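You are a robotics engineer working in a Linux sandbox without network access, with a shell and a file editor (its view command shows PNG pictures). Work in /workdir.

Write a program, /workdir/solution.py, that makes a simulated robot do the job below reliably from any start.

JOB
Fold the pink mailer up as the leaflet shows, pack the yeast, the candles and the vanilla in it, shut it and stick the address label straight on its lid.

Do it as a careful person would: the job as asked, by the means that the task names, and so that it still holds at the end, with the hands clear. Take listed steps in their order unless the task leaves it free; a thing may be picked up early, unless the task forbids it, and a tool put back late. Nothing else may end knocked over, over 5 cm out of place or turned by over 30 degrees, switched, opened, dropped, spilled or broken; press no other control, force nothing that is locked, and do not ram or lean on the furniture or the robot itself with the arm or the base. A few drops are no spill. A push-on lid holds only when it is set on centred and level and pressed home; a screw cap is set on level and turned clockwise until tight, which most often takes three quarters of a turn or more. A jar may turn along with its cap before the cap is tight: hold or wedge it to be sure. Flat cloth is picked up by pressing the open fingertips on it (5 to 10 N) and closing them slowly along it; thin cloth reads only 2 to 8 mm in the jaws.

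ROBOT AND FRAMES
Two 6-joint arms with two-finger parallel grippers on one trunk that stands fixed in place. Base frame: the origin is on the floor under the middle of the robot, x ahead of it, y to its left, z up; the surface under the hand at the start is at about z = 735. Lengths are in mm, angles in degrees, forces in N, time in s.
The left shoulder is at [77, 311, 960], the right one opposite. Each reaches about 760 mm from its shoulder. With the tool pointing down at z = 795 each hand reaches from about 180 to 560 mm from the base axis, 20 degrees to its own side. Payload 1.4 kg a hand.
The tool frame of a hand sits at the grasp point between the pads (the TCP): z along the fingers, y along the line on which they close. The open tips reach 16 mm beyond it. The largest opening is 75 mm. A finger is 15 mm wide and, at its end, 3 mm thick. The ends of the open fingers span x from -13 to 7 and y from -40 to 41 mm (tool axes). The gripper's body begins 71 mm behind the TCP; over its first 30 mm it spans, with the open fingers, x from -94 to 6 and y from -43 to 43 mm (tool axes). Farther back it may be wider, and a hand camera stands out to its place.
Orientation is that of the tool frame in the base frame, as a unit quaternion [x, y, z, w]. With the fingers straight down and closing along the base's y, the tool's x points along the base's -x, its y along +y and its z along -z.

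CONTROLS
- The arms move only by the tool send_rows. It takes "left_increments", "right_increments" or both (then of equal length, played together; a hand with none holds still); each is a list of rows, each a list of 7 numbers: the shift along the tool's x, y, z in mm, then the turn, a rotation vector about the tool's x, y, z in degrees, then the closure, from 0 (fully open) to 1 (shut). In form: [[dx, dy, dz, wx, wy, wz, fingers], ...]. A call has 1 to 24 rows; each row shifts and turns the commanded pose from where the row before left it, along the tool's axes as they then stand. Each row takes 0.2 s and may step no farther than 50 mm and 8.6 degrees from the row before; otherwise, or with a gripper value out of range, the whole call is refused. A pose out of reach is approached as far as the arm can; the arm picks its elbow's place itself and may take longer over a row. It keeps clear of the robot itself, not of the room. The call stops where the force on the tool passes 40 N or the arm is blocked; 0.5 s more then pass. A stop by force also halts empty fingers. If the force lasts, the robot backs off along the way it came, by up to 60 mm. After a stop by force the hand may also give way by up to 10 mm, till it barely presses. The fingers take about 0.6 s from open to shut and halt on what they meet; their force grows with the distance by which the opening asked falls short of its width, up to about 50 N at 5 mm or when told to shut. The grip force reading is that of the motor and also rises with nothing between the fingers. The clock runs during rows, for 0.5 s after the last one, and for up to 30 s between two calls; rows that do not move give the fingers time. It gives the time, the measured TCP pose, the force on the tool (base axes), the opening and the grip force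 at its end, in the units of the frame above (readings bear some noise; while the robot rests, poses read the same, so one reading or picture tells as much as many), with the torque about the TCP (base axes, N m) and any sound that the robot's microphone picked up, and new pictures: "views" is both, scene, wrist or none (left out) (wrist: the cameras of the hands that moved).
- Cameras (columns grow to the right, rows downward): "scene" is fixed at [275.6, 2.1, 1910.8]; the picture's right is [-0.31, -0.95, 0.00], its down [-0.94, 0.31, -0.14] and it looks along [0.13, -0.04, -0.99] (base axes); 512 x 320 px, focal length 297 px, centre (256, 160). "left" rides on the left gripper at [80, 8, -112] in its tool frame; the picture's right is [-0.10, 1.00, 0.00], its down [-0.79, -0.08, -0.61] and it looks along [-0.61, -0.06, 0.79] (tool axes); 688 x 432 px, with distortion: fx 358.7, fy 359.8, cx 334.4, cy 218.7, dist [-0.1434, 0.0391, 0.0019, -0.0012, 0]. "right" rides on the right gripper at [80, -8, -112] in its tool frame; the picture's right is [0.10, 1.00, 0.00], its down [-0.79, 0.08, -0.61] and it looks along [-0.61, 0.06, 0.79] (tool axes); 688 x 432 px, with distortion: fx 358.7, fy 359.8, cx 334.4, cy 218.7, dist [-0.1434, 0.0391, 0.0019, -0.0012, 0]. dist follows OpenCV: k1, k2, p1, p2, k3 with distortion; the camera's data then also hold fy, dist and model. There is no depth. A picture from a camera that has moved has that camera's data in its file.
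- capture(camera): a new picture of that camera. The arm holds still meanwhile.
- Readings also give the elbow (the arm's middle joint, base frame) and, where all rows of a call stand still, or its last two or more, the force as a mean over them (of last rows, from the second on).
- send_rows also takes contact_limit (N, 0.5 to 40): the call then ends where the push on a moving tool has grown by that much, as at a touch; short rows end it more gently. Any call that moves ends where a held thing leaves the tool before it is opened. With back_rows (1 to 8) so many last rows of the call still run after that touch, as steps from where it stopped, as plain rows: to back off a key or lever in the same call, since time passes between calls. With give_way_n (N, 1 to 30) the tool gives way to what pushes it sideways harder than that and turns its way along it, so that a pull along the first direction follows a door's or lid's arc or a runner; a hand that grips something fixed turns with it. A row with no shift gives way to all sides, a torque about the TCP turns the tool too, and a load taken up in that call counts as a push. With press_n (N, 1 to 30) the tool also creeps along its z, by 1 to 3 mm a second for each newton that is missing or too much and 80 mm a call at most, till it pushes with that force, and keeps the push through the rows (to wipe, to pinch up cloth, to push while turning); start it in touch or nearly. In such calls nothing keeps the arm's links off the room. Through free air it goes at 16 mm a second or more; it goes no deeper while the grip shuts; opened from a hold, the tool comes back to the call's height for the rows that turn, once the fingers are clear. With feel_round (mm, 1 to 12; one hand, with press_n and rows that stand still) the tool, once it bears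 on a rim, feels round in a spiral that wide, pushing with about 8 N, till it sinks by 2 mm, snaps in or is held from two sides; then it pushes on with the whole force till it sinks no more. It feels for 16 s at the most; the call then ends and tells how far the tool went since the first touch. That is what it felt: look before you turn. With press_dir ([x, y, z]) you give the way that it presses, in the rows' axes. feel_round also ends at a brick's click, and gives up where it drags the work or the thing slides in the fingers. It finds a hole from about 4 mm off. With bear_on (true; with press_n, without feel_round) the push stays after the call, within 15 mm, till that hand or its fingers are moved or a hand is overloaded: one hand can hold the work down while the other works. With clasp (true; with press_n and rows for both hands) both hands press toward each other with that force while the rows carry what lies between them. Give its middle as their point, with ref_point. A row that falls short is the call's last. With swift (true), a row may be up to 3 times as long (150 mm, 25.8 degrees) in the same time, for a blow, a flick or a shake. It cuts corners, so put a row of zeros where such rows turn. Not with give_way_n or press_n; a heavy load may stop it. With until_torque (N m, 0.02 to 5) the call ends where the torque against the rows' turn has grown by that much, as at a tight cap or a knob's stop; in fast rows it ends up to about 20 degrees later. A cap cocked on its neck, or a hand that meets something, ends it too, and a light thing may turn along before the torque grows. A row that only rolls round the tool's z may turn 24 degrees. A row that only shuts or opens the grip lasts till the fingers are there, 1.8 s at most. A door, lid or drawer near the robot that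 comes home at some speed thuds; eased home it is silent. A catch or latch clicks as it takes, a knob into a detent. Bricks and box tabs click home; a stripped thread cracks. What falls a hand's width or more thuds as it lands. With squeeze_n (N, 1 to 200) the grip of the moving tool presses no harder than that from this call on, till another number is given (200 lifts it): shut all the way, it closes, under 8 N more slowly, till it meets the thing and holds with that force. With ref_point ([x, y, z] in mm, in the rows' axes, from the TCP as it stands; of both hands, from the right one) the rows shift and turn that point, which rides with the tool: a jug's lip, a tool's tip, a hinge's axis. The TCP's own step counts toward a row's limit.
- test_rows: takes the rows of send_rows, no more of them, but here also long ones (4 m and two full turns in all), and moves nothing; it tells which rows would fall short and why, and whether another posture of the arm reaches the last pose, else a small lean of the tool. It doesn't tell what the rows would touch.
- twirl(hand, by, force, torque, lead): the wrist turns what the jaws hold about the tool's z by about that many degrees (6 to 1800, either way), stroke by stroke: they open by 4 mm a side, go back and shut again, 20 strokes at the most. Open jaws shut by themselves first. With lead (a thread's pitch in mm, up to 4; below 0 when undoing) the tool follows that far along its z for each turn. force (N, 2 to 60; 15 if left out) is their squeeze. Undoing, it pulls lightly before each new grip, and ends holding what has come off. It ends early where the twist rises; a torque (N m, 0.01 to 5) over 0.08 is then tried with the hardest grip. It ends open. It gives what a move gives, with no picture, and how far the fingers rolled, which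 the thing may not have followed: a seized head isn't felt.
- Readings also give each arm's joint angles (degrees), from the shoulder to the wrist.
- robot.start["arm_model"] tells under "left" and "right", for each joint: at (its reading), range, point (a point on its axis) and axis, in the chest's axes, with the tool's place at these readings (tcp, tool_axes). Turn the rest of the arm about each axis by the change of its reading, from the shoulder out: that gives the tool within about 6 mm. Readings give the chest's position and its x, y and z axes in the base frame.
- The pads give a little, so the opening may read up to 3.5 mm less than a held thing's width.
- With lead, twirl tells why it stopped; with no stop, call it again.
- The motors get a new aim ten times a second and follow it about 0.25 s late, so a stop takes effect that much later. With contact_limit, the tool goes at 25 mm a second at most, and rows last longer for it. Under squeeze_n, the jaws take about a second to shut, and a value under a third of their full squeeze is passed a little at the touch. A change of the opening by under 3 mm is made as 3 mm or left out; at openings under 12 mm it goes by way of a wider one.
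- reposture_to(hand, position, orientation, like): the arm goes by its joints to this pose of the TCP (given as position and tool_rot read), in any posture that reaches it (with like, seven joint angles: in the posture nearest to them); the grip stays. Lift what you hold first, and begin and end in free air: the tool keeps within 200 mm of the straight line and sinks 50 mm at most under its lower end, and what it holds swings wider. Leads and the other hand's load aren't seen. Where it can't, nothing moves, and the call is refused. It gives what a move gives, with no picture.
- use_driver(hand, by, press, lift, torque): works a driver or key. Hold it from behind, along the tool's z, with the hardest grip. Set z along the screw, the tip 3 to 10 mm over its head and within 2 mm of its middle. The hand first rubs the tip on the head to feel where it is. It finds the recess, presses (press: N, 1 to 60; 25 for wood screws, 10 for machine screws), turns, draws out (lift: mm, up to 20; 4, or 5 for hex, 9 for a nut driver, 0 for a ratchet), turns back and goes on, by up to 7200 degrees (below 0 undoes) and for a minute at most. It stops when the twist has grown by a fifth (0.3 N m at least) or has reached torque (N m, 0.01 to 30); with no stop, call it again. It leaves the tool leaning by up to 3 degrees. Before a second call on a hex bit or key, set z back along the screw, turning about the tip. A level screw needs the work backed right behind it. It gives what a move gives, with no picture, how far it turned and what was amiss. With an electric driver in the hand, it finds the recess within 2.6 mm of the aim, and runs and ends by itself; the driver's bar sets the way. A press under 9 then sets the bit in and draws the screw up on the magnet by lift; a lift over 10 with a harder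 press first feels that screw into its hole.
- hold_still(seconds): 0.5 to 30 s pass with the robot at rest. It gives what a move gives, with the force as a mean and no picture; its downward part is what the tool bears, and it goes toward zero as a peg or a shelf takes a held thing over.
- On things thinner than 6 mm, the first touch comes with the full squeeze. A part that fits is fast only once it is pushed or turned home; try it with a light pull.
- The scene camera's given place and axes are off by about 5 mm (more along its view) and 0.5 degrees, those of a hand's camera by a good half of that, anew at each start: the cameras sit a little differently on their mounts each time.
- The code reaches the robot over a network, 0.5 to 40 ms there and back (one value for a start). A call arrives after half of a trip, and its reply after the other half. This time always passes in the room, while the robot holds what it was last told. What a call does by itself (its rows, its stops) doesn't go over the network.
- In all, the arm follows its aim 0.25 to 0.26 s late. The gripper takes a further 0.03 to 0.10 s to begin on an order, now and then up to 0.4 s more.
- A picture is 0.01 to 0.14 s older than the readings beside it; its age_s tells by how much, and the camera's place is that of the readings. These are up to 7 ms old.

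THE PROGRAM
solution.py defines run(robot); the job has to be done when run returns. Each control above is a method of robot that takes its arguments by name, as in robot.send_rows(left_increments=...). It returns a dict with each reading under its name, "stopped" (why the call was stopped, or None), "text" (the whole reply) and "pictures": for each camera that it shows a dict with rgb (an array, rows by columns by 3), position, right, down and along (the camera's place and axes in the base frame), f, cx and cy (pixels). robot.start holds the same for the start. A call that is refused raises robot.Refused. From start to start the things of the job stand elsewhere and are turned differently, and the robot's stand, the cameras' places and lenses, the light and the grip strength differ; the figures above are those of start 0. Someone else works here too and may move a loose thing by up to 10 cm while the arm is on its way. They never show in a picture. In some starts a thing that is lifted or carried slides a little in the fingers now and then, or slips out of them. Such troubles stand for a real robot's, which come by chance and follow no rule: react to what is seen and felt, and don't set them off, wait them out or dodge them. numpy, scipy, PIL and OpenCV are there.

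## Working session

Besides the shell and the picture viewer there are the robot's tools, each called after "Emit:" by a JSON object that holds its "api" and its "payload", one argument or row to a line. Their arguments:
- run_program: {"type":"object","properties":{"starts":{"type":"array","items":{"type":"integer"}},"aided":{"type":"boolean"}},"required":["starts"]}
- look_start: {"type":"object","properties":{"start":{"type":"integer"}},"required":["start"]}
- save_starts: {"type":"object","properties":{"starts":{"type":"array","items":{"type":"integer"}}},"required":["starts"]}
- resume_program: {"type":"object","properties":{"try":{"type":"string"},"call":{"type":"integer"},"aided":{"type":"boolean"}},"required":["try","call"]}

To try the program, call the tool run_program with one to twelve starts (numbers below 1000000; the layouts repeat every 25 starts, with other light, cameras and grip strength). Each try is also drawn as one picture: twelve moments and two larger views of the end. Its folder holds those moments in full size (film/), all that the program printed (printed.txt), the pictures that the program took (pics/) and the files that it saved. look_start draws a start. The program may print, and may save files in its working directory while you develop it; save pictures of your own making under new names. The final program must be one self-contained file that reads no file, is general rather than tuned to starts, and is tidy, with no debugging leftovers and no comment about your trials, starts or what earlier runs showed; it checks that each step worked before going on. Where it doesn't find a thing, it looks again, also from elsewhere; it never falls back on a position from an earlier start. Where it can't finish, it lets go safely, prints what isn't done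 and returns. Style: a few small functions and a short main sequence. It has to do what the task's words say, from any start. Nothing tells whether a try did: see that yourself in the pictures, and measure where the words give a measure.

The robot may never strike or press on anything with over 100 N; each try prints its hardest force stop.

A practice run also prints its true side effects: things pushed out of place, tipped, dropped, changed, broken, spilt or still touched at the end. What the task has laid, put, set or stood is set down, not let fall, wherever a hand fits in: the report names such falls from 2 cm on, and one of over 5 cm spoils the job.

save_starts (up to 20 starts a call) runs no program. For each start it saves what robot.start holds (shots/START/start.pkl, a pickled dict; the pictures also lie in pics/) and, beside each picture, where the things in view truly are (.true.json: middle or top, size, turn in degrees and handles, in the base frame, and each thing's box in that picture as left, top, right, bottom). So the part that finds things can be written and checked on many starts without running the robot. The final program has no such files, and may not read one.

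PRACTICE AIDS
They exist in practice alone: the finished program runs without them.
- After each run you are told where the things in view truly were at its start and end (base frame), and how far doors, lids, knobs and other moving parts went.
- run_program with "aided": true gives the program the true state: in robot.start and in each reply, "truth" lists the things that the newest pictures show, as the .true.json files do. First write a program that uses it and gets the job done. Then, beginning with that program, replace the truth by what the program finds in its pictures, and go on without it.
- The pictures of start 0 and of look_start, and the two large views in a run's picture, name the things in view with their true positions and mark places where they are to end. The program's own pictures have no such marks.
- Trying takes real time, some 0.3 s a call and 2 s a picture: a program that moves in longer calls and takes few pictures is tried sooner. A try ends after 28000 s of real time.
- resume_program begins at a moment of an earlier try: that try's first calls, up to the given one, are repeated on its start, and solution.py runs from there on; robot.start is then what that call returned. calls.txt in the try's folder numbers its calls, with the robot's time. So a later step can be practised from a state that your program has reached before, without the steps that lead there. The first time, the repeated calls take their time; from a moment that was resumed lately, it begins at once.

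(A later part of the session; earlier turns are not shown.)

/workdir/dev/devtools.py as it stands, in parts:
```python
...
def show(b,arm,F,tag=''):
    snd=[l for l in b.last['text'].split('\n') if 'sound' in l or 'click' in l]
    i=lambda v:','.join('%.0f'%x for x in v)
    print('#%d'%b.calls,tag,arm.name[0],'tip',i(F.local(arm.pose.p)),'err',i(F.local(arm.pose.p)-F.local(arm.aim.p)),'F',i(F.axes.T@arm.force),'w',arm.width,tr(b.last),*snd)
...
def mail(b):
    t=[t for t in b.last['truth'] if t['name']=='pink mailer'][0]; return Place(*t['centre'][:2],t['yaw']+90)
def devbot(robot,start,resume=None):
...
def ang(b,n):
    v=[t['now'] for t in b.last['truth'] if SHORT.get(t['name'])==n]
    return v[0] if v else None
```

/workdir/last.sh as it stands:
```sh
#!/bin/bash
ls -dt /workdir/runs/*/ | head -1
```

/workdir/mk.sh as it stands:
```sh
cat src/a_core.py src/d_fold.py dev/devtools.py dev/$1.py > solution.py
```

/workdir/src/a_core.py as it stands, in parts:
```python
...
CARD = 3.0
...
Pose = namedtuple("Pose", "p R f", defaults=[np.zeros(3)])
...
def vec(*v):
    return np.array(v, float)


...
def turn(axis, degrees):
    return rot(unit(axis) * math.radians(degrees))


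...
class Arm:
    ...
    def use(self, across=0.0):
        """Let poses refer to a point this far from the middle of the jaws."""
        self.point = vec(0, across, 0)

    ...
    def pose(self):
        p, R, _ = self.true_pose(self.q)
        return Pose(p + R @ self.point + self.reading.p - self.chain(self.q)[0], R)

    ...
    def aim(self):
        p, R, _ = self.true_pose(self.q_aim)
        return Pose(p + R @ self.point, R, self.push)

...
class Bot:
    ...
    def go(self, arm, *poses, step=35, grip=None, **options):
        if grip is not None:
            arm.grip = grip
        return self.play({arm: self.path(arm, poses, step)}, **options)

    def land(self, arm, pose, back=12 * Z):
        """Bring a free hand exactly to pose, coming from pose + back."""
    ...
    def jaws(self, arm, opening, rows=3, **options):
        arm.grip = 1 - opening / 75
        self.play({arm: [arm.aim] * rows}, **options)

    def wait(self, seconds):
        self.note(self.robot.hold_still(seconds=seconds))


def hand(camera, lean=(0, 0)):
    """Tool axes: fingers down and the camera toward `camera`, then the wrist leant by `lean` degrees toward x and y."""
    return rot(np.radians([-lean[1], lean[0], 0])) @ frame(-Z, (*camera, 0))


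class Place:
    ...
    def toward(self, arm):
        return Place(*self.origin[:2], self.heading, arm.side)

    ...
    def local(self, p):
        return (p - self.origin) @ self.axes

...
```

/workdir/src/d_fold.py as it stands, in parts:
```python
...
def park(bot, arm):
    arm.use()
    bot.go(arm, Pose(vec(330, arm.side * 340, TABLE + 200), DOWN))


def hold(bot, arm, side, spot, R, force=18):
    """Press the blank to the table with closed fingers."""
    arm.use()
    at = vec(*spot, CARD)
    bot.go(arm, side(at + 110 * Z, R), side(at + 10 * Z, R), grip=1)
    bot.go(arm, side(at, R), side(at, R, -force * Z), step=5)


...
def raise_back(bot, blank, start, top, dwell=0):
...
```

```bash
cd /workdir && ls runs/020_start17 runs/020_start17/film runs/020_start17/pics | head -60; cat runs/020_start17/log.txt; ls runs/019_start17; cat runs/019_start17/log.txt; nproc; free -g
```

```text
runs/020_start17:
calls.txt
film
film.png
log.txt
pics
printed.txt
solution.py
state.pkl

runs/020_start17/film:
00_0s.png
01_12s.png
02_18s.png
03_29s.png
04_39s.png
05_51s.png
06_56s.png
07_74s.png
08_80s.png
09_95s.png
10_102s.png
11_112s.png

runs/020_start17/pics:
000_left.json
000_left.png
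000_right.json
000_right.png
000_scene.json
000_scene.png
#6 rolled l tip -3,171,5 err -3,2,2 F -0,2,21 w 61.9 M385,-37,737 y-1 t0 Li=44
#9 left l tip -0,168,112 err -0,-1,-1 F 1,-0,0 w 72.4 M386,-39,737 y-1 t0 Li=21
#18 rolled r tip -1,173,6 err -1,4,3 F -0,2,20 w 62.1 M385,-40,737 y-1 t0 Ri=45
#21 left r tip -5,169,113 err -5,0,0 F 3,0,0 w 71.6 M386,-37,737 y-1 t0 Li=21 Ri=21
#29 rolled r tip 41,119,-16 err -16,7,-19 F 1,-2,15 w 0.0 M387,-38,737 y0 t0 Ri=21
#32 left r tip 57,112,115 err -0,0,2 F -4,1,-1 w 70.2 M385,-39,737 y-1 t0 Ri=21
#36 under r tip 287,60,8 err 0,-2,4 F -3,1,1 w 0.0 M385,-39,736 y-1 t0
#37 push 22 r tip 272,59,67 err -1,-3,1 F 5,0,-2 w 0.0 M385,-39,736 y-1 t0
#38 push 45 r tip 212,58,143 err -3,-3,1 F 2,0,-0 w 0.0 M385,-39,736 y-1 t0
#39 push 67 r tip 124,57,187 err -7,-3,0 F -0,0,1 w 0.0 M385,-39,736 y-1 t0
#40 push 90 r tip 25,58,190 err -10,-1,-1 F 3,1,0 w 0.0 M385,-39,736 y-1 t0
#43 released r tip 250,124,119 err -1,3,-4 F 1,-1,-2 w 0.0 M385,-39,736 y-1 t0
calls.txt
film
film.png
log.txt
pics
printed.txt
solution.py
state.pkl
land 1 [ 0.5 -0.7 -0.1]
 r aim [  58.5 -112.     3. ] tip [  57.  -114.7    6.8] F [-7.5 -0.6 28.9] w 70.4 M386,-39,737 y-1 t0
 r aim [  58.5 -112.     3. ] tip [  59.  -114.9    7.3] F [-2.2 -0.1 30.1] w 63.4 M384,-40,737 y1 t0
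15 r aim [  62.9 -112.     3. ] tip [  63.8 -113.8    6.6] F [ 1.1  1.7 25.5] w 61.4 M384,-40,737 y1 t0 eRB=4 B=15
30 r aim [  62.9 -112.     3. ] tip [  62.5 -115.4    3.8] F [-0.3  0.3 27.1] w 61.0 M384,-40,737 y1 t0 eRB=4 B=30
45 r aim [  62.9 -112.     3. ] tip [  64.  -116.8    5.7] F [-6.9 -2.4 35.9] w 61.2 M384,-40,737 y1 t0 eRB=3 B=44
STOP stopped in row 6 (right hand): the force on the tool passed its limit at 40 N (the readings are from after the stop); the commanded pose is now the measured one []
60 r aim [  62.9 -117.7    9.1] tip [  63.3 -117.9    9.6] F [-0.   0.2  1.8] w 61.2 M386,-42,739 y1 t2 eRB=3 B=58 F=2
end r aim [  37.8 -119.7  107.5] tip [  36.6 -122.1   93. ] F [-2.3 -0.1 -1.6] w 75.1 M377,-41,737 y-4 t0 B=16 lid=-1
land 2 [ 2.9  0.1 -1.9]
 r aim [  -0. -171.    3.] tip [  -2.2 -173.1    3.6] F [ 0.4  5.3 28.2] w 74.7 M377,-41,736 y-4 t0 B=16
 r aim [  -0. -171.    3.] tip [  -2.2 -174.4    3.8] F [ 0.   0.9 28.3] w 65.3 M377,-43,737 y-4 t0 B=16
20 r aim [  -0.1 -175.1    3. ] tip [  -0.5 -177.7    4.4] F [-1.6 -1.9 29. ] w 63.7 M377,-43,737 y-4 t0 Ri=21 B=16 F=1
40 r aim [  -0.  -175.1    3. ] tip [   0.6 -179.2    9.4] F [ 0.3 -0.8 30.7] w 62.3 M377,-43,737 y-4 t0 Ri=42 B=16 F=1
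end r aim [  -7.8 -156.5  115.2] tip [   0.3 -155.8  110.4] F [ 1.   0.9 -1.3] w 75.1 M378,-38,737 y-5 t0 Ri=13 B=16
land 2 [0.8 1.6 1.7]
STOP None ["right hand out of reach, approached as far as the arm can: row 12 (row 12: the arm would meet the robot's body; short by 6.0 mm and 1.0 degrees)"]
 r aim [-64.5 -56.    2.7] tip [-64.4 -56.5   2.8] F [-0.4  0.8 23.4] w 75.1 M378,-38,737 y-5 t0 F=1 Ri=13 B=16
 r aim [-64.5 -56.    2.7] tip [-63.8 -55.4   2.8] F [-2.7 -0.5 25.3] w 69.5 M377,-38,737 y-5 t0 F=1 Ri=13 B=16
STOP stopped in row 7 (right hand): the force on the tool passed its limit at 42 N (the readings are from after the stop); the commanded pose is now the measured one []
2
               total        used        free      shared  buff/cache   available
Mem:               3           0           3           0           0           3
Swap:              0           0           0
```

View /workdir/start0/pics/000_scene.png

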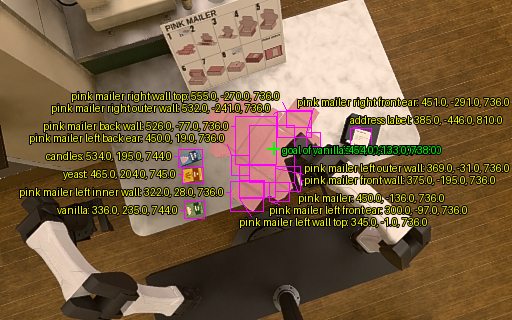

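View /workdir/runs/020_start17/film.png

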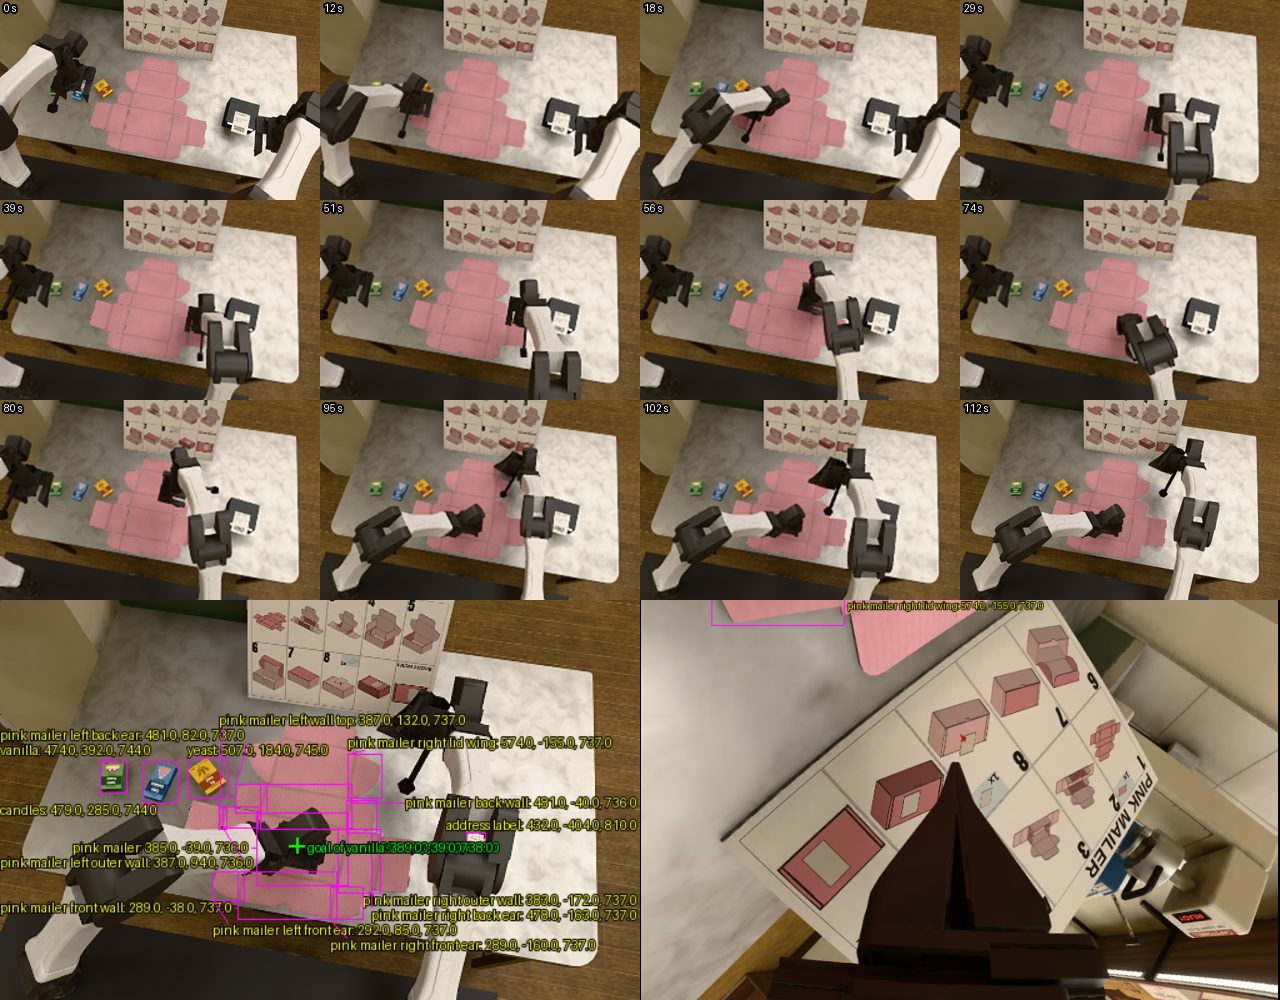

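```bash
cd /workdir && cat runs/020_start17/calls.txt | cut -c1-200; cat runs/020_start17/printed.txt
```

```text
1 1.4 s send_rows
2 2.8 s send_rows
3 5.3 s send_rows
4 11.7 s send_rows
5 15.2 s send_rows
6 17.8 s hold_still
7 20.0 s send_rows
8 21.4 s send_rows
9 23.3 s send_rows
10 25.1 s send_rows
11 27.2 s send_rows
12 28.6 s send_rows
13 29.5 s send_rows
14 30.5 s send_rows
15 33.0 s send_rows
16 39.4 s send_rows
17 42.9 s send_rows
18 45.4 s hold_still
19 47.7 s send_rows
20 49.0 s send_rows
21 51.2 s send_rows
22 55.1 s send_rows
23 56.5 s send_rows
24 57.4 s send_rows
25 58.4 s send_rows
26 60.9 s send_rows
27 67.3 s send_rows
28 71.8 s send_rows
29 74.3 s hold_still
30 76.5 s send_rows
31 78.0 s send_rows
32 80.3 s send_rows
33 83.9 s send_rows
34 88.3 s send_rows
35 90.9 s send_rows
36 94.8 s send_rows
37 96.8 s send_rows
38 98.9 s send_rows
39 101.7 s send_rows
40 104.7 s send_rows
41 107.2 s hold_still
42 110.8 s send_rows
43 111.7 s send_rows
```

```bash
cd /workdir && cat > dev/e10.py <<'EOF'
def pinch_test(bot, arm, side, hinge, out, length, R, angle, squeeze, press, gap=3, dip=5):
    out = vec(*out, 0)
    axis, press = np.cross(out, Z), -press * Z
    inner = -arm.side * np.sign(R[:, 1] @ out)
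    opening = min(75, length + 3 + gap)
    pivot, level = vec(*hinge, CARD) + out * (length + gap - opening - 3), turn(axis, -dip) @ R
    arm.use(inner * (opening / 2 + 3))
    bot.go(arm, side(pivot + 100 * Z, level), grip=1 - opening / 75)
    bot.land(arm, side(pivot + 10 * Z, level))
    bot.go(arm, side(pivot, level), side(pivot, level, press), step=4)
    show(bot, arm, side, 'down')
    bot.jaws(arm, length - 9, rows=5, squeeze_n=10)
    show(bot, arm, side, 'sq %.0f' % bot.last[arm.name + '_grasp_force'])
    arm.use(inner * (arm.width / 2 + 4.5))
    pivot[:2] = side.local(arm.aim.p)[:2]
    bot.go(arm, side(pivot, R, press), step=3)
    show(bot, arm, side, '0')
    bot.jaws(arm, length - 9, rows=3, squeeze_n=squeeze)
    show(bot, arm, side, 'sq %.0f' % bot.last[arm.name + '_grasp_force'])
    for a in np.linspace(0, angle, 5)[1:]:
        rolled = turn(axis, a) @ R
        bot.go(arm, side(pivot, rolled, press), step=4)
        show(bot, arm, side, '%d g%.0f' % (a, bot.last[arm.name + '_grasp_force']))
    bot.wait(2)
    show(bot, arm, side, 'rolled')
    bot.go(arm, side(pivot + 3 * Z, rolled), step=5)
    bot.go(arm, side(pivot + 3 * Z - 25 * rolled[:, 2], rolled), step=8, grip=1 - min(75, length + 5) / 75, squeeze_n=200)
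    bot.go(arm, side(pivot + 110 * Z, R))
    show(bot, arm, side, 'left')

def run(robot):
    b=devbot(robot,17,resume='020_start17'); L,R=b.arms
    pinch_test(b,R,mail(b).toward(R),(61.5,114),(1,0),65.5,hand((0,1),(0,0)),52,20,22)
    if (ang(b,'B') or 0)<6: return
    park(b,R)
    hold(b,L,mail(b),(5,10),hand((0,1),(-20,15)))
    raise_back(b,mail(b),ang(b,'B'),90,2)
EOF
sh mk.sh e10
```

```text
(no output)
```

Emit:
{"api": "resume_program", "payload": {
  "try": "020_start17",
  "call": 21,
  "aided": true
}}

```text
start 17: the program ran to its end; ended at 79 s after 16 calls; force stops 0; side effects: none; picture: runs/021_start17/film.png
truly, at the start (base frame, mm): pink mailer middle [386.0, -38.0, 736.0], turned -91.0 degrees; yeast middle [507.0, 184.0, 745.0], turned 140.0 degrees; pink mailer inside top [390.0, -38.0, 738.0], turned -91.0 degrees; candles middle [479.0, 285.0, 744.0], turned 82.0 degrees; vanilla middle [474.0, 392.0, 744.0], turned 102.0 degrees; address label middle [432.0, -404.0, 810.0], turned -98.0 degrees; pink mailer left inner wall middle [389.0, 170.0, 736.0], turned to 0.0 degrees (shut 90.0, open 0.0); pink mailer left wall top middle [388.0, 133.0, 736.0], turned to 0.0 degrees (shut 90.0, open 0.0); pink mailer left outer wall middle [388.0, 95.0, 736.0], turned to 0.0 degrees (shut 90.0, open 0.0); pink mailer left front ear middle [293.0, 86.0, 736.0], turned to -0.0 degrees (shut 90.0, open 0.0); pink mailer left back ear middle [482.0, 83.0, 736.0], turned to 0.0 degrees (shut 90.0, open 0.0); label feeder middle [472.0, -409.0, 772.0], turned -98.0 degrees; pink mailer left lid wing middle [578.0, 72.0, 736.0], turned to 0.0 degrees (shut 90.0, open 0.0); pink mailer front wall middle [290.0, -37.0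, 736.0], turned to 0.0 degrees (shut 90.0, open 0.0); pink mailer back wall middle [482.0, -40.0, 736.0], turned to -0.0 degrees (shut 90.0, open 0.0); pink mailer right inner wall middle [383.0, -246.0, 736.0], turned to 0.0 degrees (shut 90.0, open 0.0)
truly, at the end (base frame, mm): pink mailer middle [387.0, -37.0, 737.0], turned -91.0 degrees; yeast middle [507.0, 184.0, 745.0], turned 140.0 degrees; pink mailer inside top [391.0, -37.0, 738.0], turned -91.0 degrees; candles middle [479.0, 285.0, 744.0], turned 82.0 degrees; vanilla middle [474.0, 392.0, 744.0], turned 102.0 degrees; address label middle [432.0, -404.0, 810.0], turned -98.0 degrees; pink mailer right back ear middle [480.0, -161.0, 737.0], turned to 0.0 degrees (shut 90.0, open 0.0); pink mailer right outer wall middle [385.0, -170.0, 737.0], turned to 0.0 degrees (shut 90.0, open 0.0); pink mailer right lid wing middle [576.0, -153.0, 737.0], turned to 0.0 degrees (shut 90.0, open 0.0); pink mailer right wall top middle [384.0, -208.0, 737.0], turned to 0.4 degrees (shut 90.0, open 0.0); pink mailer back wall middle [483.0, -39.0, 737.0], turned to -0.0 degrees (shut 90.0, open 0.0); pink mailer right inner wall middle [384.0, -243.0, 749.0], turned to 21.1 degrees (shut 90.0, open 0.0); pink mailer lid middle [577.0, -40.0, 737.0], turned to 0.0 degrees (shut 90.0, open 0.0); pink mailer right front ear middle [290.0, -158.0, 737.0], turned to 0.0 degrees (shut 90.0, open 0.0); pink mailer tuck flap middle [668.0, -41.0, 736.0], turned to 0.0 degrees (shut 90.0, open 0.0); pink mailer front wall middle [291.0, -36.0, 737.0], turned to 0.0 degrees (shut 90.0, open 0.0)
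truly, parts that move: pink mailer left inner wall turns from 90 (shut) to 0 (open) degrees: 0 at the start, 0 to 44.1 on the way, 20.7 at the end; pink mailer left wall top turns from 90 (shut) to 0 (open) degrees: 0 at the start, 0 to 0.6 on the way, 0.6 at the end; pink mailer left outer wall turns from 90 (shut) to 0 (open) degrees: 0 at the start, 0 to 0 on the way, -0 at the end; pink mailer left front ear turns from 90 (shut) to 0 (open) degrees: -0 at the start, -0 to -0 on the way, 0 at the end; pink mailer left back ear turns from 90 (shut) to 0 (open) degrees: 0 at the start, 0 to 0 on the way, 0 at the end; pink mailer left lid wing turns from 90 (shut) to 0 (open) degrees: 0 at the start, 0 to 0 on the way, 0 at the end; pink mailer front wall turns from 90 (shut) to 0 (open) degrees: 0 at the start, 0 to 0 on the way, 0 at the end; pink mailer back wall turns from 90 (shut) to 0 (open) degrees: -0 at the start, -0 to -0 on the way, -0 at the end
```

```bash
cd /workdir && ./last.sh; cat $(./last.sh)/log.txt
```

```text
/workdir/runs/021_start17/
resume 51.2 51.2
#26 down r tip 55,115,9 err -1,1,6 F -5,0,26 w 70.7 M386,-37,737 y-1 t0 Ri=21
#27 sq 4 r tip 60,115,7 err 5,1,4 F -2,0,25 w 57.2 M387,-37,737 y-1 t0 Ri=21
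#28 0 r tip 66,113,7 err 5,-1,4 F 1,-1,21 w 56.7 M387,-37,737 y-1 t0 Ri=21
#29 sq 0 r tip 66,113,7 err 5,-1,4 F 2,-1,23 w 56.7 M387,-37,737 y-1 t0 Ri=21
#30 13 g0 r tip 68,113,6 err 6,-1,3 F 1,-1,21 w 56.3 M387,-37,737 y-1 t0 Ri=21
#31 26 g0 r tip 66,115,5 err 5,1,2 F 1,-0,19 w 56.0 M387,-37,737 y-1 t0 Ri=21
#32 39 g0 r tip 67,114,6 err 5,1,3 F 2,-1,18 w 55.6 M387,-37,737 y-1 t0 Ri=21
#33 52 g0 r tip 67,115,6 err 6,1,3 F 2,1,22 w 55.3 M387,-37,737 y-1 t0 Ri=21
#34 rolled r tip 67,115,7 err 6,1,4 F 3,0,22 w 55.3 M387,-37,737 y-1 t0 Ri=21
#37 left r tip 62,116,115 err 1,2,2 F -3,2,-0 w 70.7 M387,-37,737 y-1 t0 Ri=21
```

```bash
cd /workdir && sed -i 's/52,20,22)/52,20,23,dip=2.5)/; s/bot.go(arm, side(pivot, R, press), step=3)/bot.go(arm, side(pivot, turn(axis,2)@R, press), step=3)/' dev/e10.py && sh mk.sh e10
```

```text
(no output)
```

Emit:
{"api": "resume_program", "payload": {
  "try": "020_start17",
  "call": 21,
  "aided": true
}}

```text
start 17: the program ran to its end; ended at 115 s after 27 calls; force stops 0; side effects: mo box is still touched; picture: runs/022_start17/film.png
truly, at the start (base frame, mm): pink mailer middle [386.0, -38.0, 736.0], turned -91.0 degrees; yeast middle [507.0, 184.0, 745.0], turned 140.0 degrees; pink mailer inside top [390.0, -38.0, 738.0], turned -91.0 degrees; candles middle [479.0, 285.0, 744.0], turned 82.0 degrees; vanilla middle [474.0, 392.0, 744.0], turned 102.0 degrees; address label middle [432.0, -404.0, 810.0], turned -98.0 degrees; pink mailer left inner wall middle [389.0, 170.0, 736.0], turned to 0.0 degrees (shut 90.0, open 0.0); pink mailer left wall top middle [388.0, 133.0, 736.0], turned to 0.0 degrees (shut 90.0, open 0.0); pink mailer left outer wall middle [388.0, 95.0, 736.0], turned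 to 0.0 degrees (shut 90.0, open 0.0); pink mailer left front ear middle [293.0, 86.0, 736.0], turned to -0.0 degrees (shut 90.0, open 0.0); pink mailer left back ear middle [482.0, 83.0, 736.0], turned to 0.0 degrees (shut 90.0, open 0.0); label feeder middle [472.0, -409.0, 772.0], turned -98.0 degrees; pink mailer left lid wing middle [578.0, 72.0, 736.0], turned to 0.0 degrees (shut 90.0, open 0.0); pink mailer front wall middle [290.0, -37.0, 736.0], turned to 0.0 degrees (shut 90.0, open 0.0); pink mailer back wall middle [482.0, -40.0, 736.0], turned to -0.0 degrees (shut 90.0, open 0.0); pink mailer right inner wall middle [383.0, -246.0, 736.0], turned to 0.0 degrees (shut 90.0, open 0.0)
truly, at the end (base frame, mm): pink mailer middle [382.0, -37.0, 736.0], turned -90.0 degrees; yeast middle [507.0, 184.0, 745.0], turned 140.0 degrees; pink mailer inside top [386.0, -37.0, 738.0], turned -90.0 degrees; candles middle [479.0, 285.0, 744.0], turned 82.0 degrees; vanilla middle [474.0, 392.0, 744.0], turned 102.0 degrees; address label middle [432.0, -404.0, 810.0], turned -98.0 degrees; pink mailer back wall middle [469.0, -37.0, 760.0], turned to 42.2 degrees (shut 90.0, open 0.0); pink mailer right lid wing middle [539.0, -149.0, 824.0], turned to -0.0 degrees (shut 90.0, open 0.0); pink mailer front wall middle [286.0, -37.0, 737.0], turned to 0.9 degrees (shut 90.0, open 0.0); pink mailer left outer wall middle [382.0, 96.0, 737.0], turned to 0.2 degrees (shut 90.0, open 0.0); pink mailer left back ear middle [468.0, 86.0, 759.0], turned to -0.0 degrees (shut 90.0, open 0.0); pink mailer tuck flap middle [605.0, -37.0, 885.0], turned to -0.0 degrees (shut 90.0, open 0.0); pink mailer right outer wall middle [382.0, -170.0, 737.0], turned to 0.1 degrees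 (shut 90.0, open 0.0); pink mailer left front ear middle [287.0, 85.0, 737.0], turned to 0.3 degrees (shut 90.0, open 0.0); pink mailer right back ear middle [468.0, -159.0, 759.0], turned to 0.2 degrees (shut 90.0, open 0.0); pink mailer left wall top middle [381.0, 134.0, 737.0], turned to 0.5 degrees (shut 90.0, open 0.0)
truly, parts that move: pink mailer left inner wall turns from 90 (shut) to 0 (open) degrees: 0 at the start, 0 to 20.7 on the way, 20.7 at the end; pink mailer left wall top turns from 90 (shut) to 0 (open) degrees: 0 at the start, 0 to 0.5 on the way, 0.5 at the end; pink mailer left outer wall turns from 90 (shut) to 0 (open) degrees: 0 at the start, 0 to 0.4 on the way, 0.2 at the end; pink mailer left front ear turns from 90 (shut) to 0 (open) degrees: -0 at the start, -0 to 0.3 on the way, 0.3 at the end; pink mailer left back ear turns from 90 (shut) to 0 (open) degrees: 0 at the start, 0 to 0 on the way, -0 at the end; pink mailer left lid wing turns from 90 (shut) to 0 (open) degrees: 0 at the start, 0 to 0 on the way, 0 at the end; pink mailer front wall turns from 90 (shut) to 0 (open) degrees: 0 at the start, 0 to 1.3 on the way, 0.9 at the end; pink mailer back wall turns from 90 (shut) to 0 (open) degrees: -0 at the start, -0 to 92.2 on the way, 42.2 at the end
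```

```bash
cd /workdir && ./last.sh; cat $(./last.sh)/log.txt
```

```text
/workdir/runs/022_start17/
resume 51.2 51.2
#26 down r tip 55,116,7 err -1,2,4 F -6,2,26 w 71.6 M386,-37,737 y-1 t0 Ri=21
#27 sq 13 r tip 54,116,7 err -2,2,4 F -1,-1,28 w 68.0 M387,-37,737 y-1 t0 Ri=21
#28 0 r tip 54,115,7 err -1,1,4 F 1,-1,23 w 67.9 M387,-37,737 y-1 t0 B=4 Ri=21
#29 sq 17 r tip 54,115,7 err -1,1,4 F 1,-1,24 w 67.7 M387,-37,737 y-1 t0 B=4 Ri=21
#30 13 g15 r tip 57,114,6 err 1,-0,3 F 1,-0,22 w 63.9 M387,-37,737 y-1 t0 B=14 Ri=21 eRB=9
#31 26 g15 r tip 58,115,4 err 2,0,1 F 2,0,21 w 61.7 M387,-37,737 y-1 t0 B=26 Ri=21 eRB=7
#32 39 g17 r tip 59,115,4 err 3,1,1 F 2,-0,19 w 61.6 M387,-37,737 y-1 t0 B=39 Ri=21 eRB=7
#33 52 g16 r tip 59,116,4 err 3,2,1 F 1,-1,22 w 61.6 M387,-37,737 y-1 t0 B=52 Ri=21 eRB=6
#34 rolled r tip 59,116,3 err 3,2,0 F 1,0,22 w 61.6 M387,-37,737 y-1 t0 B=52 Ri=21 eRB=6
#37 left r tip 56,115,116 err 0,1,3 F -4,2,-1 w 70.6 M386,-37,759 y0 t21 B=21 Ri=21
#41 under r tip 284,63,37 err 1,1,5 F -3,1,1 w 0.0 M382,-37,736 y0 t0 B=21
#42 push 38 r tip 241,64,109 err -2,3,-4 F 5,0,-2 w 0.0 M382,-37,736 y0 t0 B=38 lid=4
#43 push 55 r tip 188,67,157 err -0,7,-5 F 4,1,-1 w 0.0 M382,-37,736 y0 t0 B=52 lid=8
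#44 push 72 r tip 120,67,186 err 0,7,-4 F 2,1,-2 w 0.0 M382,-37,736 y0 t0 B=72 lid=8
#45 push 90 r tip 45,64,190 err 0,5,-3 F 1,1,-0 w 0.0 M382,-37,736 y0 t0 B=92 lid=8
#48 released r tip 252,126,120 err 1,5,-3 F 0,0,-1 w 0.0 M382,-37,736 y0 t0 B=42
```

```bash
cd /workdir
cat dev/e7.py dev/e8.py; for r in 015 016 017 018; do echo == $r; cat runs/${r}_start17/log.txt | cut -c1-150 | head -24; done; sed -n '/^def run/,$p' runs/016_start17/solution.py
```

```text
def run(robot):
    b=devbot(robot,17); L,R=b.arms; F=mail(b)
    T0=turn(Z,90)@DOWN; T=turn(Y,-2.5)@T0; R.point=vec(0,-37.5,0); y=-40; x=-57
    b.go(R,F((x,y,150),T),F((x,y,15),T),grip=0); show(b,R,F)
    for i in range(3):
        R.sync(); b.go(R,F((x,y,10-2*i),T),step=8); show(b,R,F); print(R.q-R.q_aim,R.lag,R.bias)
    b.go(R,F((x,y,3),T),F((x,y,3),T,(0,0,-25)),step=4); show(b,R,F)
    R.grip=1; b.play({R:[R.aim]*8},squeeze_n=14); show(b,R,F)
    w=R.width; a=R.aim; R.point=vec(0,-w/2,0); x=F.tip(R.aim)[0]
    for a in(3,8,12,16,20,25,30,36):
        b.go(R,F((x,y,3),turn(Y,a)@T0,(0,0,-25)),step=3); show(b,R,F,a)
        if R.width<55: break
    robot.capture(camera='right')
    R.grip=0; b.play({R:[R.aim]*4}); show(b,R,F)
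    b.go(R,F((x+10,y,80),turn(Y,15)@T0),step=10); show(b,R,F)
    for s in(1,10): b.note(robot.hold_still(seconds=s)); show(b,R,F)
def ang(b,n): return [t for t in b.last['truth'] if t['name']=='pink mailer '+n][0]['now']
def run(robot):
    b=devbot(robot,17,'016_start17'); L,R=b.arms; F=mail(b)
    H=turn(X,-40)@DOWN
    b.go(L,F((0,5,15),H),F((50,25,15),H),F((50,25,0),H),F((50,25,0),H,(0,0,-25)),step=8)
    T0=turn(Z,90)@DOWN; T=turn(Y,-25)@turn(X,25)@T0; y=-60
    b.go(R,F((-125,y,100),T)); R.point=np.zeros(3); b.go(R,F((-125,y,100),T),grip=1); b.go(R,F((-105,y,35),T))
    def P(a,f,off=4):
        t=math.radians(a); n=vec(math.sin(t),0,math.cos(t)); d=vec(-math.cos(t),0,math.sin(t))
        return F(vec(-61.5,y,1.5)+48*d-n*off,turn(Y,-25*min(1,max(0,(150-a)/60)))@turn(X,25)@T0,n*f)
    for top,wait in((135,0),(150,0),(165,0),(175,0),(175,30)):
        b.go(R,*[P(a,min(4,(a-60)*.08)) for a in range(65,111,5)],step=8)
        for a in [*range(120,top,15),top]: R.sync(); b.go(R,P(a,4),step=6)
        show(b,R,F,top)
        if wait: b.note(robot.hold_still(seconds=wait)); show(b,R,F,'held')
        R.bias*=0
        b.go(R,*[P(a,max(0,(a-90)*.04),4+max(0,100-a)*.2) for a in range(top,64,-5)],step=8); print('back',tr(b.last))
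        b.note(robot.hold_still(seconds=5)); print('rest',tr(b.last))
== 015
resume 91.0 91.0
[ 0.   0.4 -0.9]
[ 0.  -0.6 -0.8]
 l aim [-0.  5.  3.] tip [-4.2  8.3 -4.4] F [-0.2  0.1 24.9] w 0.0 M423,-37,736 y2 t0 F=20
 r aim [-126.9  -60.     7.6] tip [-123.7  -59.1   10.1] F [-5.7 -1.5  0.4] w 75.1 M423,-37,736 y2 t0 F=21
30 r aim [-122.   -60.    18.7] tip [-103.8  -56.3   29.3] F [-5.4 -2.1  1.5] w 75.1 M423,-37,736 y2 t0 F=44
45 r aim [-111.4  -60.    33.2] tip [-74.5 -56.2  48.4] F [-3.4 -1.3 -2.1] w 75.1 M423,-37,736 y2 t0 F=74
60 r aim [-97.3 -60.   44.5] tip [-61.  -54.8  55.3] F [-5.7 -0.8 -0.5] w 75.1 M423,-37,736 y2 t0 F=91
back r aim [-126.9  -60.     7.7] tip [-125.7  -59.5    7.9] F [-1.1  0.6  1. ] w 75.1 M423,-37,736 y2 t0 F=46
rest r aim [-126.9  -60.     7.7] tip [-125.7  -59.5    7.9] F [-0.7 -0.5  0.9] w 75.1 M423,-37,736 y2 t0 F=46
30 r aim [-122.   -60.    18.7] tip [-72.3 -49.7  37.4] F [-3.2 -0.9 -2.6] w 75.1 M423,-37,736 y2 t0 F=73
45 r aim [-111.4  -60.    33.2] tip [-68.2 -50.1  47.5] F [-2.9  0.  -2.2] w 75.1 M423,-37,736 y2 t0 F=81
60 r aim [-97.3 -60.   44.5] tip [-56.8 -51.1  58.4] F [-4.6 -0.6 -0.6] w 75.1 M423,-37,736 y2 t0 F=95
75 r aim [-80.8 -60.   51.7] tip [-19.7 -48.   76.1] F [-0.9 -0.5 -0.1] w 75.1 M423,-37,736 y2 t0 F=54
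90 r aim [-63.  -60.   54.4] tip [  6.7 -49.7  82.4] F [-0.8 -0.9 -0.4] w 75.1 M423,-37,736 y2 t0 F=54
held r aim [-63.  -60.   54.4] tip [  6.7 -49.7  82.4] F [-0.7 -0.4 -0.1] w 75.1 M423,-37,736 y2 t0 F=54
back r aim [-126.9  -60.     7.7] tip [-114.6  -57.4   11.9] F [ 1.  -0.6  2.9] w 74.9 M423,-37,736 y2 t0 F=5
rest r aim [-126.9  -60.     7.7] tip [-114.6  -57.5   12. ] F [ 0.7 -0.6  1.8] w 74.9 M423,-37,736 y2 t0 F=5
30 r aim [-122.   -60.    18.7] tip [-48.3 -39.5  50.8] F [ 0.9 -0.3 -1.2] w 75.1 M423,-37,736 y2 t0 F=21
45 r aim [-111.4  -60.    33.2] tip [-35.6 -39.4  67.3] F [-0.1 -0.2  0.5] w 75.1 M423,-37,736 y2 t0 F=21
60 r aim [-97.3 -60.   44.5] tip [-21.9 -44.3  77.4] F [-1.6 -1.3 -0.3] w 75.1 M423,-37,736 y2 t0 F=21
75 r aim [-80.8 -60.   51.7] tip [ -8.4 -47.6  82.5] F [-1.5 -1.2 -0.3] w 75.1 M423,-37,736 y2 t0 F=21
90 r aim [-63.  -60.   54.4] tip [  7.9 -51.7  82.2] F [-1.9 -0.3  0.7] w 75.1 M423,-37,736 y2 t0 F=21
105 r aim [-45.1 -60.   52.5] tip [ 27.  -53.7  79.7] F [-2.  -0.1  1. ] w 75.1 M423,-37,736 y2 t0 F=21
== 016
resume 123.8 123.8
85 r aim [-69.  -60.   48.1] tip [-67.2 -58.9  47.6] F [-4.4  1.2 -1.6] w 75.1 M423,-37,736 y2 t0 F=83
held r aim [-69.  -60.   48.1] tip [-67.1 -59.   47.7] F [-4.2 -0.2 -0.1] w 75.1 M423,-37,736 y2 t0 F=83
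back r aim [-111.4  -60.    27.3] tip [-109.7  -58.8   28.5] F [1.4 0.1 0.5] w 75.1 M423,-37,736 y2 t0 F=46
rest r aim [-111.4  -60.    27.3] tip [-109.7  -58.7   28.6] F [1.1 0.3 0.1] w 75.1 M423,-37,736 y2 t0 F=46
85 r aim [-69.  -60.   48.1] tip [-66.3 -58.2  47.5] F [-4.1 -0.2 -2.9] w 75.1 M423,-37,736 y2 t0 F=84
held r aim [-69.  -60.   48.1] tip [-66.2 -58.2  47.6] F [-4.2 -0.3 -0.4] w 75.1 M424,-37,736 y2 t0 F=84
back r aim [-111.4  -60.    27.3] tip [-109.3  -59.1   28.8] F [ 0.4 -0.8  0.5] w 75.1 M424,-37,736 y2 t0 F=46
rest r aim [-111.4  -60.    27.3] tip [-109.3  -59.    28.9] F [ 0.5 -0.1  0.1] w 75.1 M424,-37,736 y2 t0 F=46
110 r aim [-39.3 -60.   44.9] tip [-41.3 -59.2  44.2] F [-5.9  0.7  0.4] w 75.1 M424,-37,736 y2 t0 F=117
back r aim [-115.4  -60.    22.8] tip [-113.8  -59.3   23. ] F [ 0.2 -0.2  1. ] w 75.1 M424,-37,736 y2 t0 F=58
rest r aim [-115.4  -60.    22.8] tip [-113.8  -59.3   22.9] F [-1.2  0.6  0.9] w 75.1 M424,-37,736 y2 t0 F=58
110 r aim [-39.3 -60.   44.9] tip [-39.2 -57.7  45.5] F [-5.7  1.2  1.2] w 75.1 M424,-37,736 y2 t0 F=118
held r aim [-39.3 -60.   44.9] tip [-39.1 -57.7  45.7] F [-4.3  0.4  1.2] w 75.1 M424,-37,736 y2 t0 F=118
back r aim [-115.4  -60.    22.8] tip [-113.   -59.    24.1] F [-0.2 -0.2  0.9] w 75.1 M424,-37,736 y2 t0 F=70
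rest r aim [-115.4  -60.    22.8] tip [-113.1  -59.    24.2] F [0.5 0.5 0.8] w 75.1 M424,-37,736 y2 t0 F=70
== 017
resume 282.8 282.8
118 r aim [-43.1 -60.   50.3] tip [-21.3 -57.3  57.7] F [-4.1 -0.5  1.6] w 0.0 M424,-38,737 y2 t0 F=130
back M424,-38,736 y2 t0 F=72
rest M424,-38,736 y2 t0 F=72
135 r aim [-27.6 -60.   41.1] tip [ -2.1 -62.2  44.7] F [-1.7 -0.2  0.4] w 0.0 M424,-38,736 y2 t0 F=72
back M424,-38,736 y2 t0 F=48
rest M424,-38,736 y2 t0 F=48
135 r aim [-27.6 -60.   41.1] tip [ -1.5 -61.1  44.7] F [-2.1 -0.3  0.6] w 0.0 M424,-38,736 y2 t0 F=57
back M424,-38,736 y2 t0 F=49
rest M424,-38,736 y2 t0 F=49
135 r aim [-27.6 -60.   41.1] tip [ -1.8 -61.4  44.3] F [-1.2  0.   0.5] w 0.0 M424,-38,736 y2 t0 F=57
held r aim [-27.6 -60.   41.1] tip [ -1.7 -61.4  44.3] F [-1.8 -1.   0.1] w 0.0 M424,-38,736 y2 t0 F=57
back M424,-38,736 y2 t0 F=49
rest M424,-38,736 y2 t0 F=49
150 r aim [-18.5 -60.   31. ] tip [ -1.9 -63.5  26.4] F [-3.1 -0.4  1.5] w 0.0 M424,-38,736 y2 t0 F=57
back M424,-38,736 y2 t0 F=49
rest M424,-38,736 y2 t0 F=49
165 r aim [-12.3 -60.   18.8] tip [ -3.9 -64.2  11.2] F [-2.9  0.2  1.3] w 0.0 M424,-38,736 y2 t0 F=57
back M424,-38,736 y2 t0 F=49
rest M424,-38,736 y2 t0 F=49
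175 r aim [-10.1 -60.   10. ] tip [ -7.4 -63.9   5.7] F [-1.5 -1.8  3. ] w 0.0 M424,-38,736 y2 t0 F=57
back M424,-38,736 y2 t0 F=49
rest M424,-38,736 y2 t0 F=49
175 r aim [-10.1 -60.   10. ] tip [ -7.3 -63.5   5.4] F [-2.4 -0.4  2.8] w 0.0 M424,-38,736 y2 t0 F=57
== 018
resume 282.8 282.8
135 r aim [-30.4 -60.   38.3] tip [-40.  -61.   34.8] F [-5.2  0.6  1.7] w 0.0 M423,-38,736 y2 t0 F=130
back M423,-38,736 y2 t0 F=73
rest M423,-38,736 y2 t0 F=73
150 r aim [-21.9 -60.   29. ] tip [-34.7 -59.9  31.8] F [-6.3 -1.   7.2] w 0.0 M424,-38,736 y2 t0 eRF=-3 F=136 eLF=-3
back M424,-38,736 y2 t0 eRF=-1 F=77 eLF=-1
rest M424,-38,736 y2 t0 eRF=-1 F=77 eLF=-1
165 r aim [-16.2 -60.   17.8] tip [-37.9 -61.5  24.9] F [-7.9 -1.1 11.6] w 0.0 M424,-38,736 y2 t0 eRF=-9 F=139 eLF=-9
back M424,-38,736 y2 t0 eRF=-1 F=80 eLF=-1
rest M424,-38,736 y2 t0 eRF=-1 F=80 eLF=-1
175 r aim [-14.  -60.    9.7] tip [-34.8 -63.6  21.5] F [-8.4 -4.1 19.6] w 0.0 M424,-38,736 y2 t0 eRF=-26 F=146 eLF=-26
back M424,-38,736 y2 t0 eRF=-10 F=84 eLF=-10
rest M424,-38,736 y2 t0 eRF=-10 F=84 eLF=-10
175 r aim [-14.  -60.    9.7] tip [-29.3 -61.9  22.1] F [-10.6  -3.5  21.3] w 0.0 M424,-38,736 y2 t0 eRF=-38 F=150 eLF=-38
held r aim [-14.  -60.    9.7] tip [-26.3 -61.9  16.9] F [-8.7 -2.3 17.5] w 0.0 M424,-38,736 y2 t0 eRF=-75 F=160 eLF=-75
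back M424,-38,736 y2 t0 eRF=-43 F=96 eLF=-43
rest M424,-38,736 y2 t0 eRF=-43 F=96 eLF=-43
def run(robot):
    b=devbot(robot,17,'015_start17'); L,R=b.arms; F=mail(b)
    T0=turn(Z,90)@DOWN; T=turn(Y,-10)@turn(X,25)@T0; y=-60
    def P(a,f):
        t=math.radians(a); n=vec(math.sin(t),0,math.cos(t)); d=vec(-math.cos(t),0,math.sin(t))
        return F(vec(-61.5,y,1.5)+69*d-n*1.5+vec(0,0,-22),T,vec(1,0,-.6*max(0,-math.cos(t)))*f)
    for top,wait in((85,30),(85,30),(110,0),(110,30)):
        b.go(R,*[P(a,min(3.5,(a-40)*.1)) for a in range(40,top+1,5)],step=8); show(b,R,F,top)
        if wait: b.note(robot.hold_still(seconds=wait)); show(b,R,F,'held')
        b.go(R,*[P(a,0) for a in range(top,39,-10)],step=8); show(b,R,F,'back')
        b.note(robot.hold_still(seconds=10)); show(b,R,F,'rest')
```

```bash
cd /workdir && cat > dev/e11.py <<'EOF'
def run(robot):
    b=devbot(robot,17); L,R=b.arms
    out=[]
    b.go(R,Pose(vec(400,-170,1000),hand((0,-1),(0,-52))),grip=0)
    for cam,g in(((-1,0),0),((0,1),0),((0,1),1)):
        b.go(L,Pose(vec(400,90,900),hand(cam)),grip=g); b.wait(.5)
        pic=robot.capture(camera='right')['pictures']['right']
        p,Rr,_=R.pose; c=R.cal
        out.append((pic,L.pose.p,L.pose.R,p,Rr,R.mount,c))
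    pickle.dump(out,open('hand.pkl','wb'))
EOF
sh mk.sh e11; cat dev/dv.py dev/ba2.py dev/calfit.py
```

```text
import cv2,numpy as np,json
def load(path):
    c=json.load(open(path+'.json')); c={k:(np.array(v) if isinstance(v,list) else v) for k,v in c.items()}
    c['rgb']=cv2.imread(path+'.png')[:,:,::-1].copy(); return c
def truth(i):
    T={}
    for c in ['scene','right','left']:
        for t in json.load(open(f'/workdir/shots/{i}/pics/000_{c}.true.json'))['things']: T[t['name']]=t
    return T
def proj(c,P):
    P=P-c['position']; z=P@c['along']; x=P@c['right']/z; y=P@c['down']/z
    if 'dist' in c:
        k1,k2,p1,p2,k3=c['dist']; r=x*x+y*y; s=1+k1*r+k2*r*r
        x,y=x*s+2*p1*x*y+p2*(r+2*x*x), y*s+p1*(r+2*y*y)+2*p2*x*y
    return np.stack([c['cx']+c['f']*x,c['cy']+c.get('fy',c['f'])*y],-1)
import sys,pickle; sys.path.insert(0,'/workdir/dev'); sys.path.insert(0,'/workdir/src')
from calfit import SP,proj,rz
from a_core import *
from scipy.optimize import least_squares
np.set_printoptions(precision=2,suppress=True,linewidth=200)
def tip(g,uv):
    u,v=np.int32(uv); w=cv2.resize(g[v-22:v+26,u-24:u+24],None,fx=4,fy=4,interpolation=cv2.INTER_CUBIC)
    lo,hi=np.percentile(w,3),np.median(w[:40])
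    if hi<2*lo+20: return [np.nan]*2
    n,lab=cv2.connectedComponents((w<(lo+hi)/2).astype('u1')); k=np.bincount(lab[-1][lab[-1]>0]).argmax()
    vv,uu=np.nonzero(lab==k); top=np.sort(vv)[12]
    return np.array([uu[vv<top+12].mean()+.5,top+.5])/4-.5+[u-24,v-22]
TP=np.array([[6,38.5,16],[6,-38.5,16.]])
for run in('005_start17','005_start1'):
    st,log=pickle.load(open(f'runs/{run}/cal.pkl','rb')); am,out,m=pickle.load(open(f'tmp/{run}.fit','rb'))
    P=SP@rz(m['yaw']+90).T+np.r_[m['centre'][:2],738]
    for h in('left','right'):
        a=Arm(h,st); D=[o for o in out if o[0]==h and o[6]>50]; c0=st['pictures'][h]
        def cam(p,R,x):
            A=R@rot(np.radians(x[12:15]))@a.mount[1]; return dict(c0,position=p+R@(a.mount[0]+x[9:12]),right=A[:,0],down=A[:,1],along=A[:,2])
        uv=proj(cam(np.zeros(3),np.eye(3),np.zeros(15)),TP)
        T=np.array([[tip(l[3]['pictures'][h]['rgb'].astype('f4').max(2),u) for u in uv] for l in log if l[0]==h]); tm=np.nanmedian(T,0)
        sd=np.r_[[3]*6,[10]*3,[2]*3,[.3]*3]; S=[a.sag(o[1]) for o in D]
        def res(x):
            r=[]
            for o,s in zip(D,S):
                p,R=a.true_pose(o[1],x,s); p=p+o[2]-a.chain(o[1])[0]; idx,Q,n,_=o[5]
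                r.append(((proj(cam(p,R,x),P[idx])-Q)*n).sum(1)/8)
            return np.r_[np.concatenate(r),(proj(cam(np.zeros(3),np.eye(3),x),TP)-tm).ravel()/.7,x/sd]
        s=least_squares(res,np.zeros(15),x_scale=sd); r=res(s.x)
        print(run,h,list(map(float,s.x.round(2))),'mad',8*1.48*np.median(abs(r[:-19])),'tipres',r[-19:-15]*.7,'tipsd',np.nanstd(T,0).ravel(),(tm-uv).ravel())
import sys,pickle; sys.path.insert(0,'/workdir/dev')
from kin import *; from dv import *
from scipy.ndimage import map_coordinates
from scipy.optimize import least_squares
half=[(-130.5,12),(-130.5,95),(-128,97),(-126,127),(-112,152.5),(-66,152.5),(-63,152.5),(-63,167),(-58.5,167),(-55.5,241),(55.5,241),(58.5,167),(63,167),(63,152.5),(66,152.5),(112,152.5),(126,127),(128,97),(131,93),(138,108.5),(147,120),(156,129),(183,146.5),(221,146.5),(241.5,88),(248,87.5),(250,82.3),(290,82.3),(304,76.5),(310.5,62)]
poly=np.array(half+[(x,-y) for x,y in half[::-1]])
def samples(poly,step=6):
    P=[];T=[]
    for a,b in zip(poly,np.roll(poly,-1,0)):
        L=np.linalg.norm(b-a)
        if L<13 or (abs(a[0]+130.5)<1 and a[1]*b[1]<0): continue
        n=int(L/step)
        for s in (np.arange(n)+1)/(n+1): P.append(a+(b-a)*s); T.append((b-a)/L)
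    P=np.array(P);T=np.array(T); N=np.stack([-T[:,1],T[:,0]],1)
    return np.c_[P,np.zeros(len(P))],np.c_[N,np.zeros(len(P))]
SP,SN=samples(poly)
def pinkness(rgb):
    r=cv2.GaussianBlur(rgb.astype('f4'),(0,0),0.7); return (r[...,0]+r[...,2]-2*r[...,1])/(r.sum(2)+60), r.max(2)
def moved(c,d,piv):
    c=dict(c); R=rot(d[3:]/300); c['position']=piv+R@(c['position']-piv)+d[:3]
    for k in('right','down','along'): c[k]=R@c[k]
    return c
def fit(c,P,N,piv):
    m,br=pinkness(c['rgb']); d=np.zeros(6)
    for rng_,sc in [(40,14),(30,8),(20,4),(10,2),(5,1),(4,.7),(4,.7)]:
        cc=moved(c,d,piv); uv=proj(cc,P); n=proj(cc,P+N)-uv
        t=proj(cc,P+np.cross(N,[0,0,1]))-uv; t/=np.linalg.norm(t,axis=1)[:,None]; n-=t*(n*t).sum(1)[:,None]; n/=np.linalg.norm(n,axis=1)[:,None]
        V=P-cc['position']; ok=(V@cc['along']>0.62*np.linalg.norm(V,axis=1))&(uv>3).all(1)&(uv<np.array(m.shape[::-1])-4).all(1)
        s=np.arange(-rng_-4,rng_+4.1,0.5); G=uv[:,None]+n[:,None]*s[None,:,None]
        M=map_coordinates(m,[G[...,1],G[...,0]],order=1,mode='nearest'); B=map_coordinates(br,[G[...,1],G[...,0]],order=1,mode='constant')
        g=(M[:,6:-10]-M[:,10:-6])*(B[:,16:]>90)*(B[:,:-16]>90)*(M[:,:-16]-M[:,16:]>0.06); s=s[8:-8]
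        k=(g*np.exp(-.5*(s/rng_)**2)).argmax(1); i=np.arange(len(k)); ok&=(g[i,k]>0.04)&(k>0)&(k<len(s)-1)
        w=np.maximum(g-0.5*g[i,k][:,None],0)*(abs(s[None]-s[k][:,None])<2.1); off=(w*s).sum(1)/(w.sum(1)+1e-9)
        Q=(uv+n*off[:,None])[ok]
        f=lambda d:((proj(moved(c,d,piv),P[ok])-Q)*n[ok]).sum(1)
        for _ in range(4):
            r=f(d); Jm=np.stack([(f(d+e*.1)-r)*10 for e in np.eye(6)],1); W=1/(1+(r/sc)**2)/sc**2
            H=Jm.T@(Jm*W[:,None]); pr=np.diag(1/np.r_[6,6,6,18,18,18]**2)*(1 if sc<3 else 4)
            d=d-np.linalg.solve(H+pr,Jm.T@(W*r)+pr@d)
    r=f(d); return d,(abs(r)<1).sum(),ok.sum(),np.sqrt(np.diag(np.linalg.inv(H+pr))),(np.nonzero(ok)[0],Q,n[ok],{k:v for k,v in c.items() if k!="rgb"})
if __name__=='__main__':
    run=sys.argv[1]; st,log=pickle.load(open(f'runs/{run}/cal.pkl','rb')); m=[t for t in st['truth'] if t['name']=='pink mailer'][0]
    R=rz(m['yaw']+90); P=SP@R.T+np.r_[m['centre'][:2],738]; N=SN@R.T; out=[]; ims=[]
    for h,p,Rc,r in log:
        c=r['pictures'][h]; pm=np.array(r[h+'_position']); d,ni,no,sd,H=fit(c,P,N,pm)
        Rm=Rot.from_quat(r[h+'_tool_rot']).as_matrix(); q=np.array(r[h+'_joint angles'])[J]
        ch=Chain(st['arm_model'][h]); pf,Rf=ch.fk(q)[:2]
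        print(h[0],q.round(0),'dp',d[:3],'drot',np.degrees(d[3:]/300),'tool',Rm.T@np.degrees(d[3:]/300),ni,no,'sd %.1f'%sd[:3].max(),'fk %.1f'%np.linalg.norm(pf-pm))
        out.append((h,q,pm,Rm,d,H,ni,no))
        im=c['rgb'][:,:,::-1].copy()
        for u in proj(moved(c,d,pm),P): 
            if abs(u).max()<2000: cv2.circle(im,tuple(np.int32(u+.5)),2,(255,0,0),-1)
        ims.append(cv2.resize(im,None,fx=.4,fy=.4,interpolation=cv2.INTER_AREA))
    pickle.dump((st["arm_model"],out,m),open(f'tmp/{run}.fit','wb'))
    cv2.imwrite('tmp/a.png',np.vstack([np.hstack(ims[i*6:i*6+6]) for i in (0,1,4,5)]))
```

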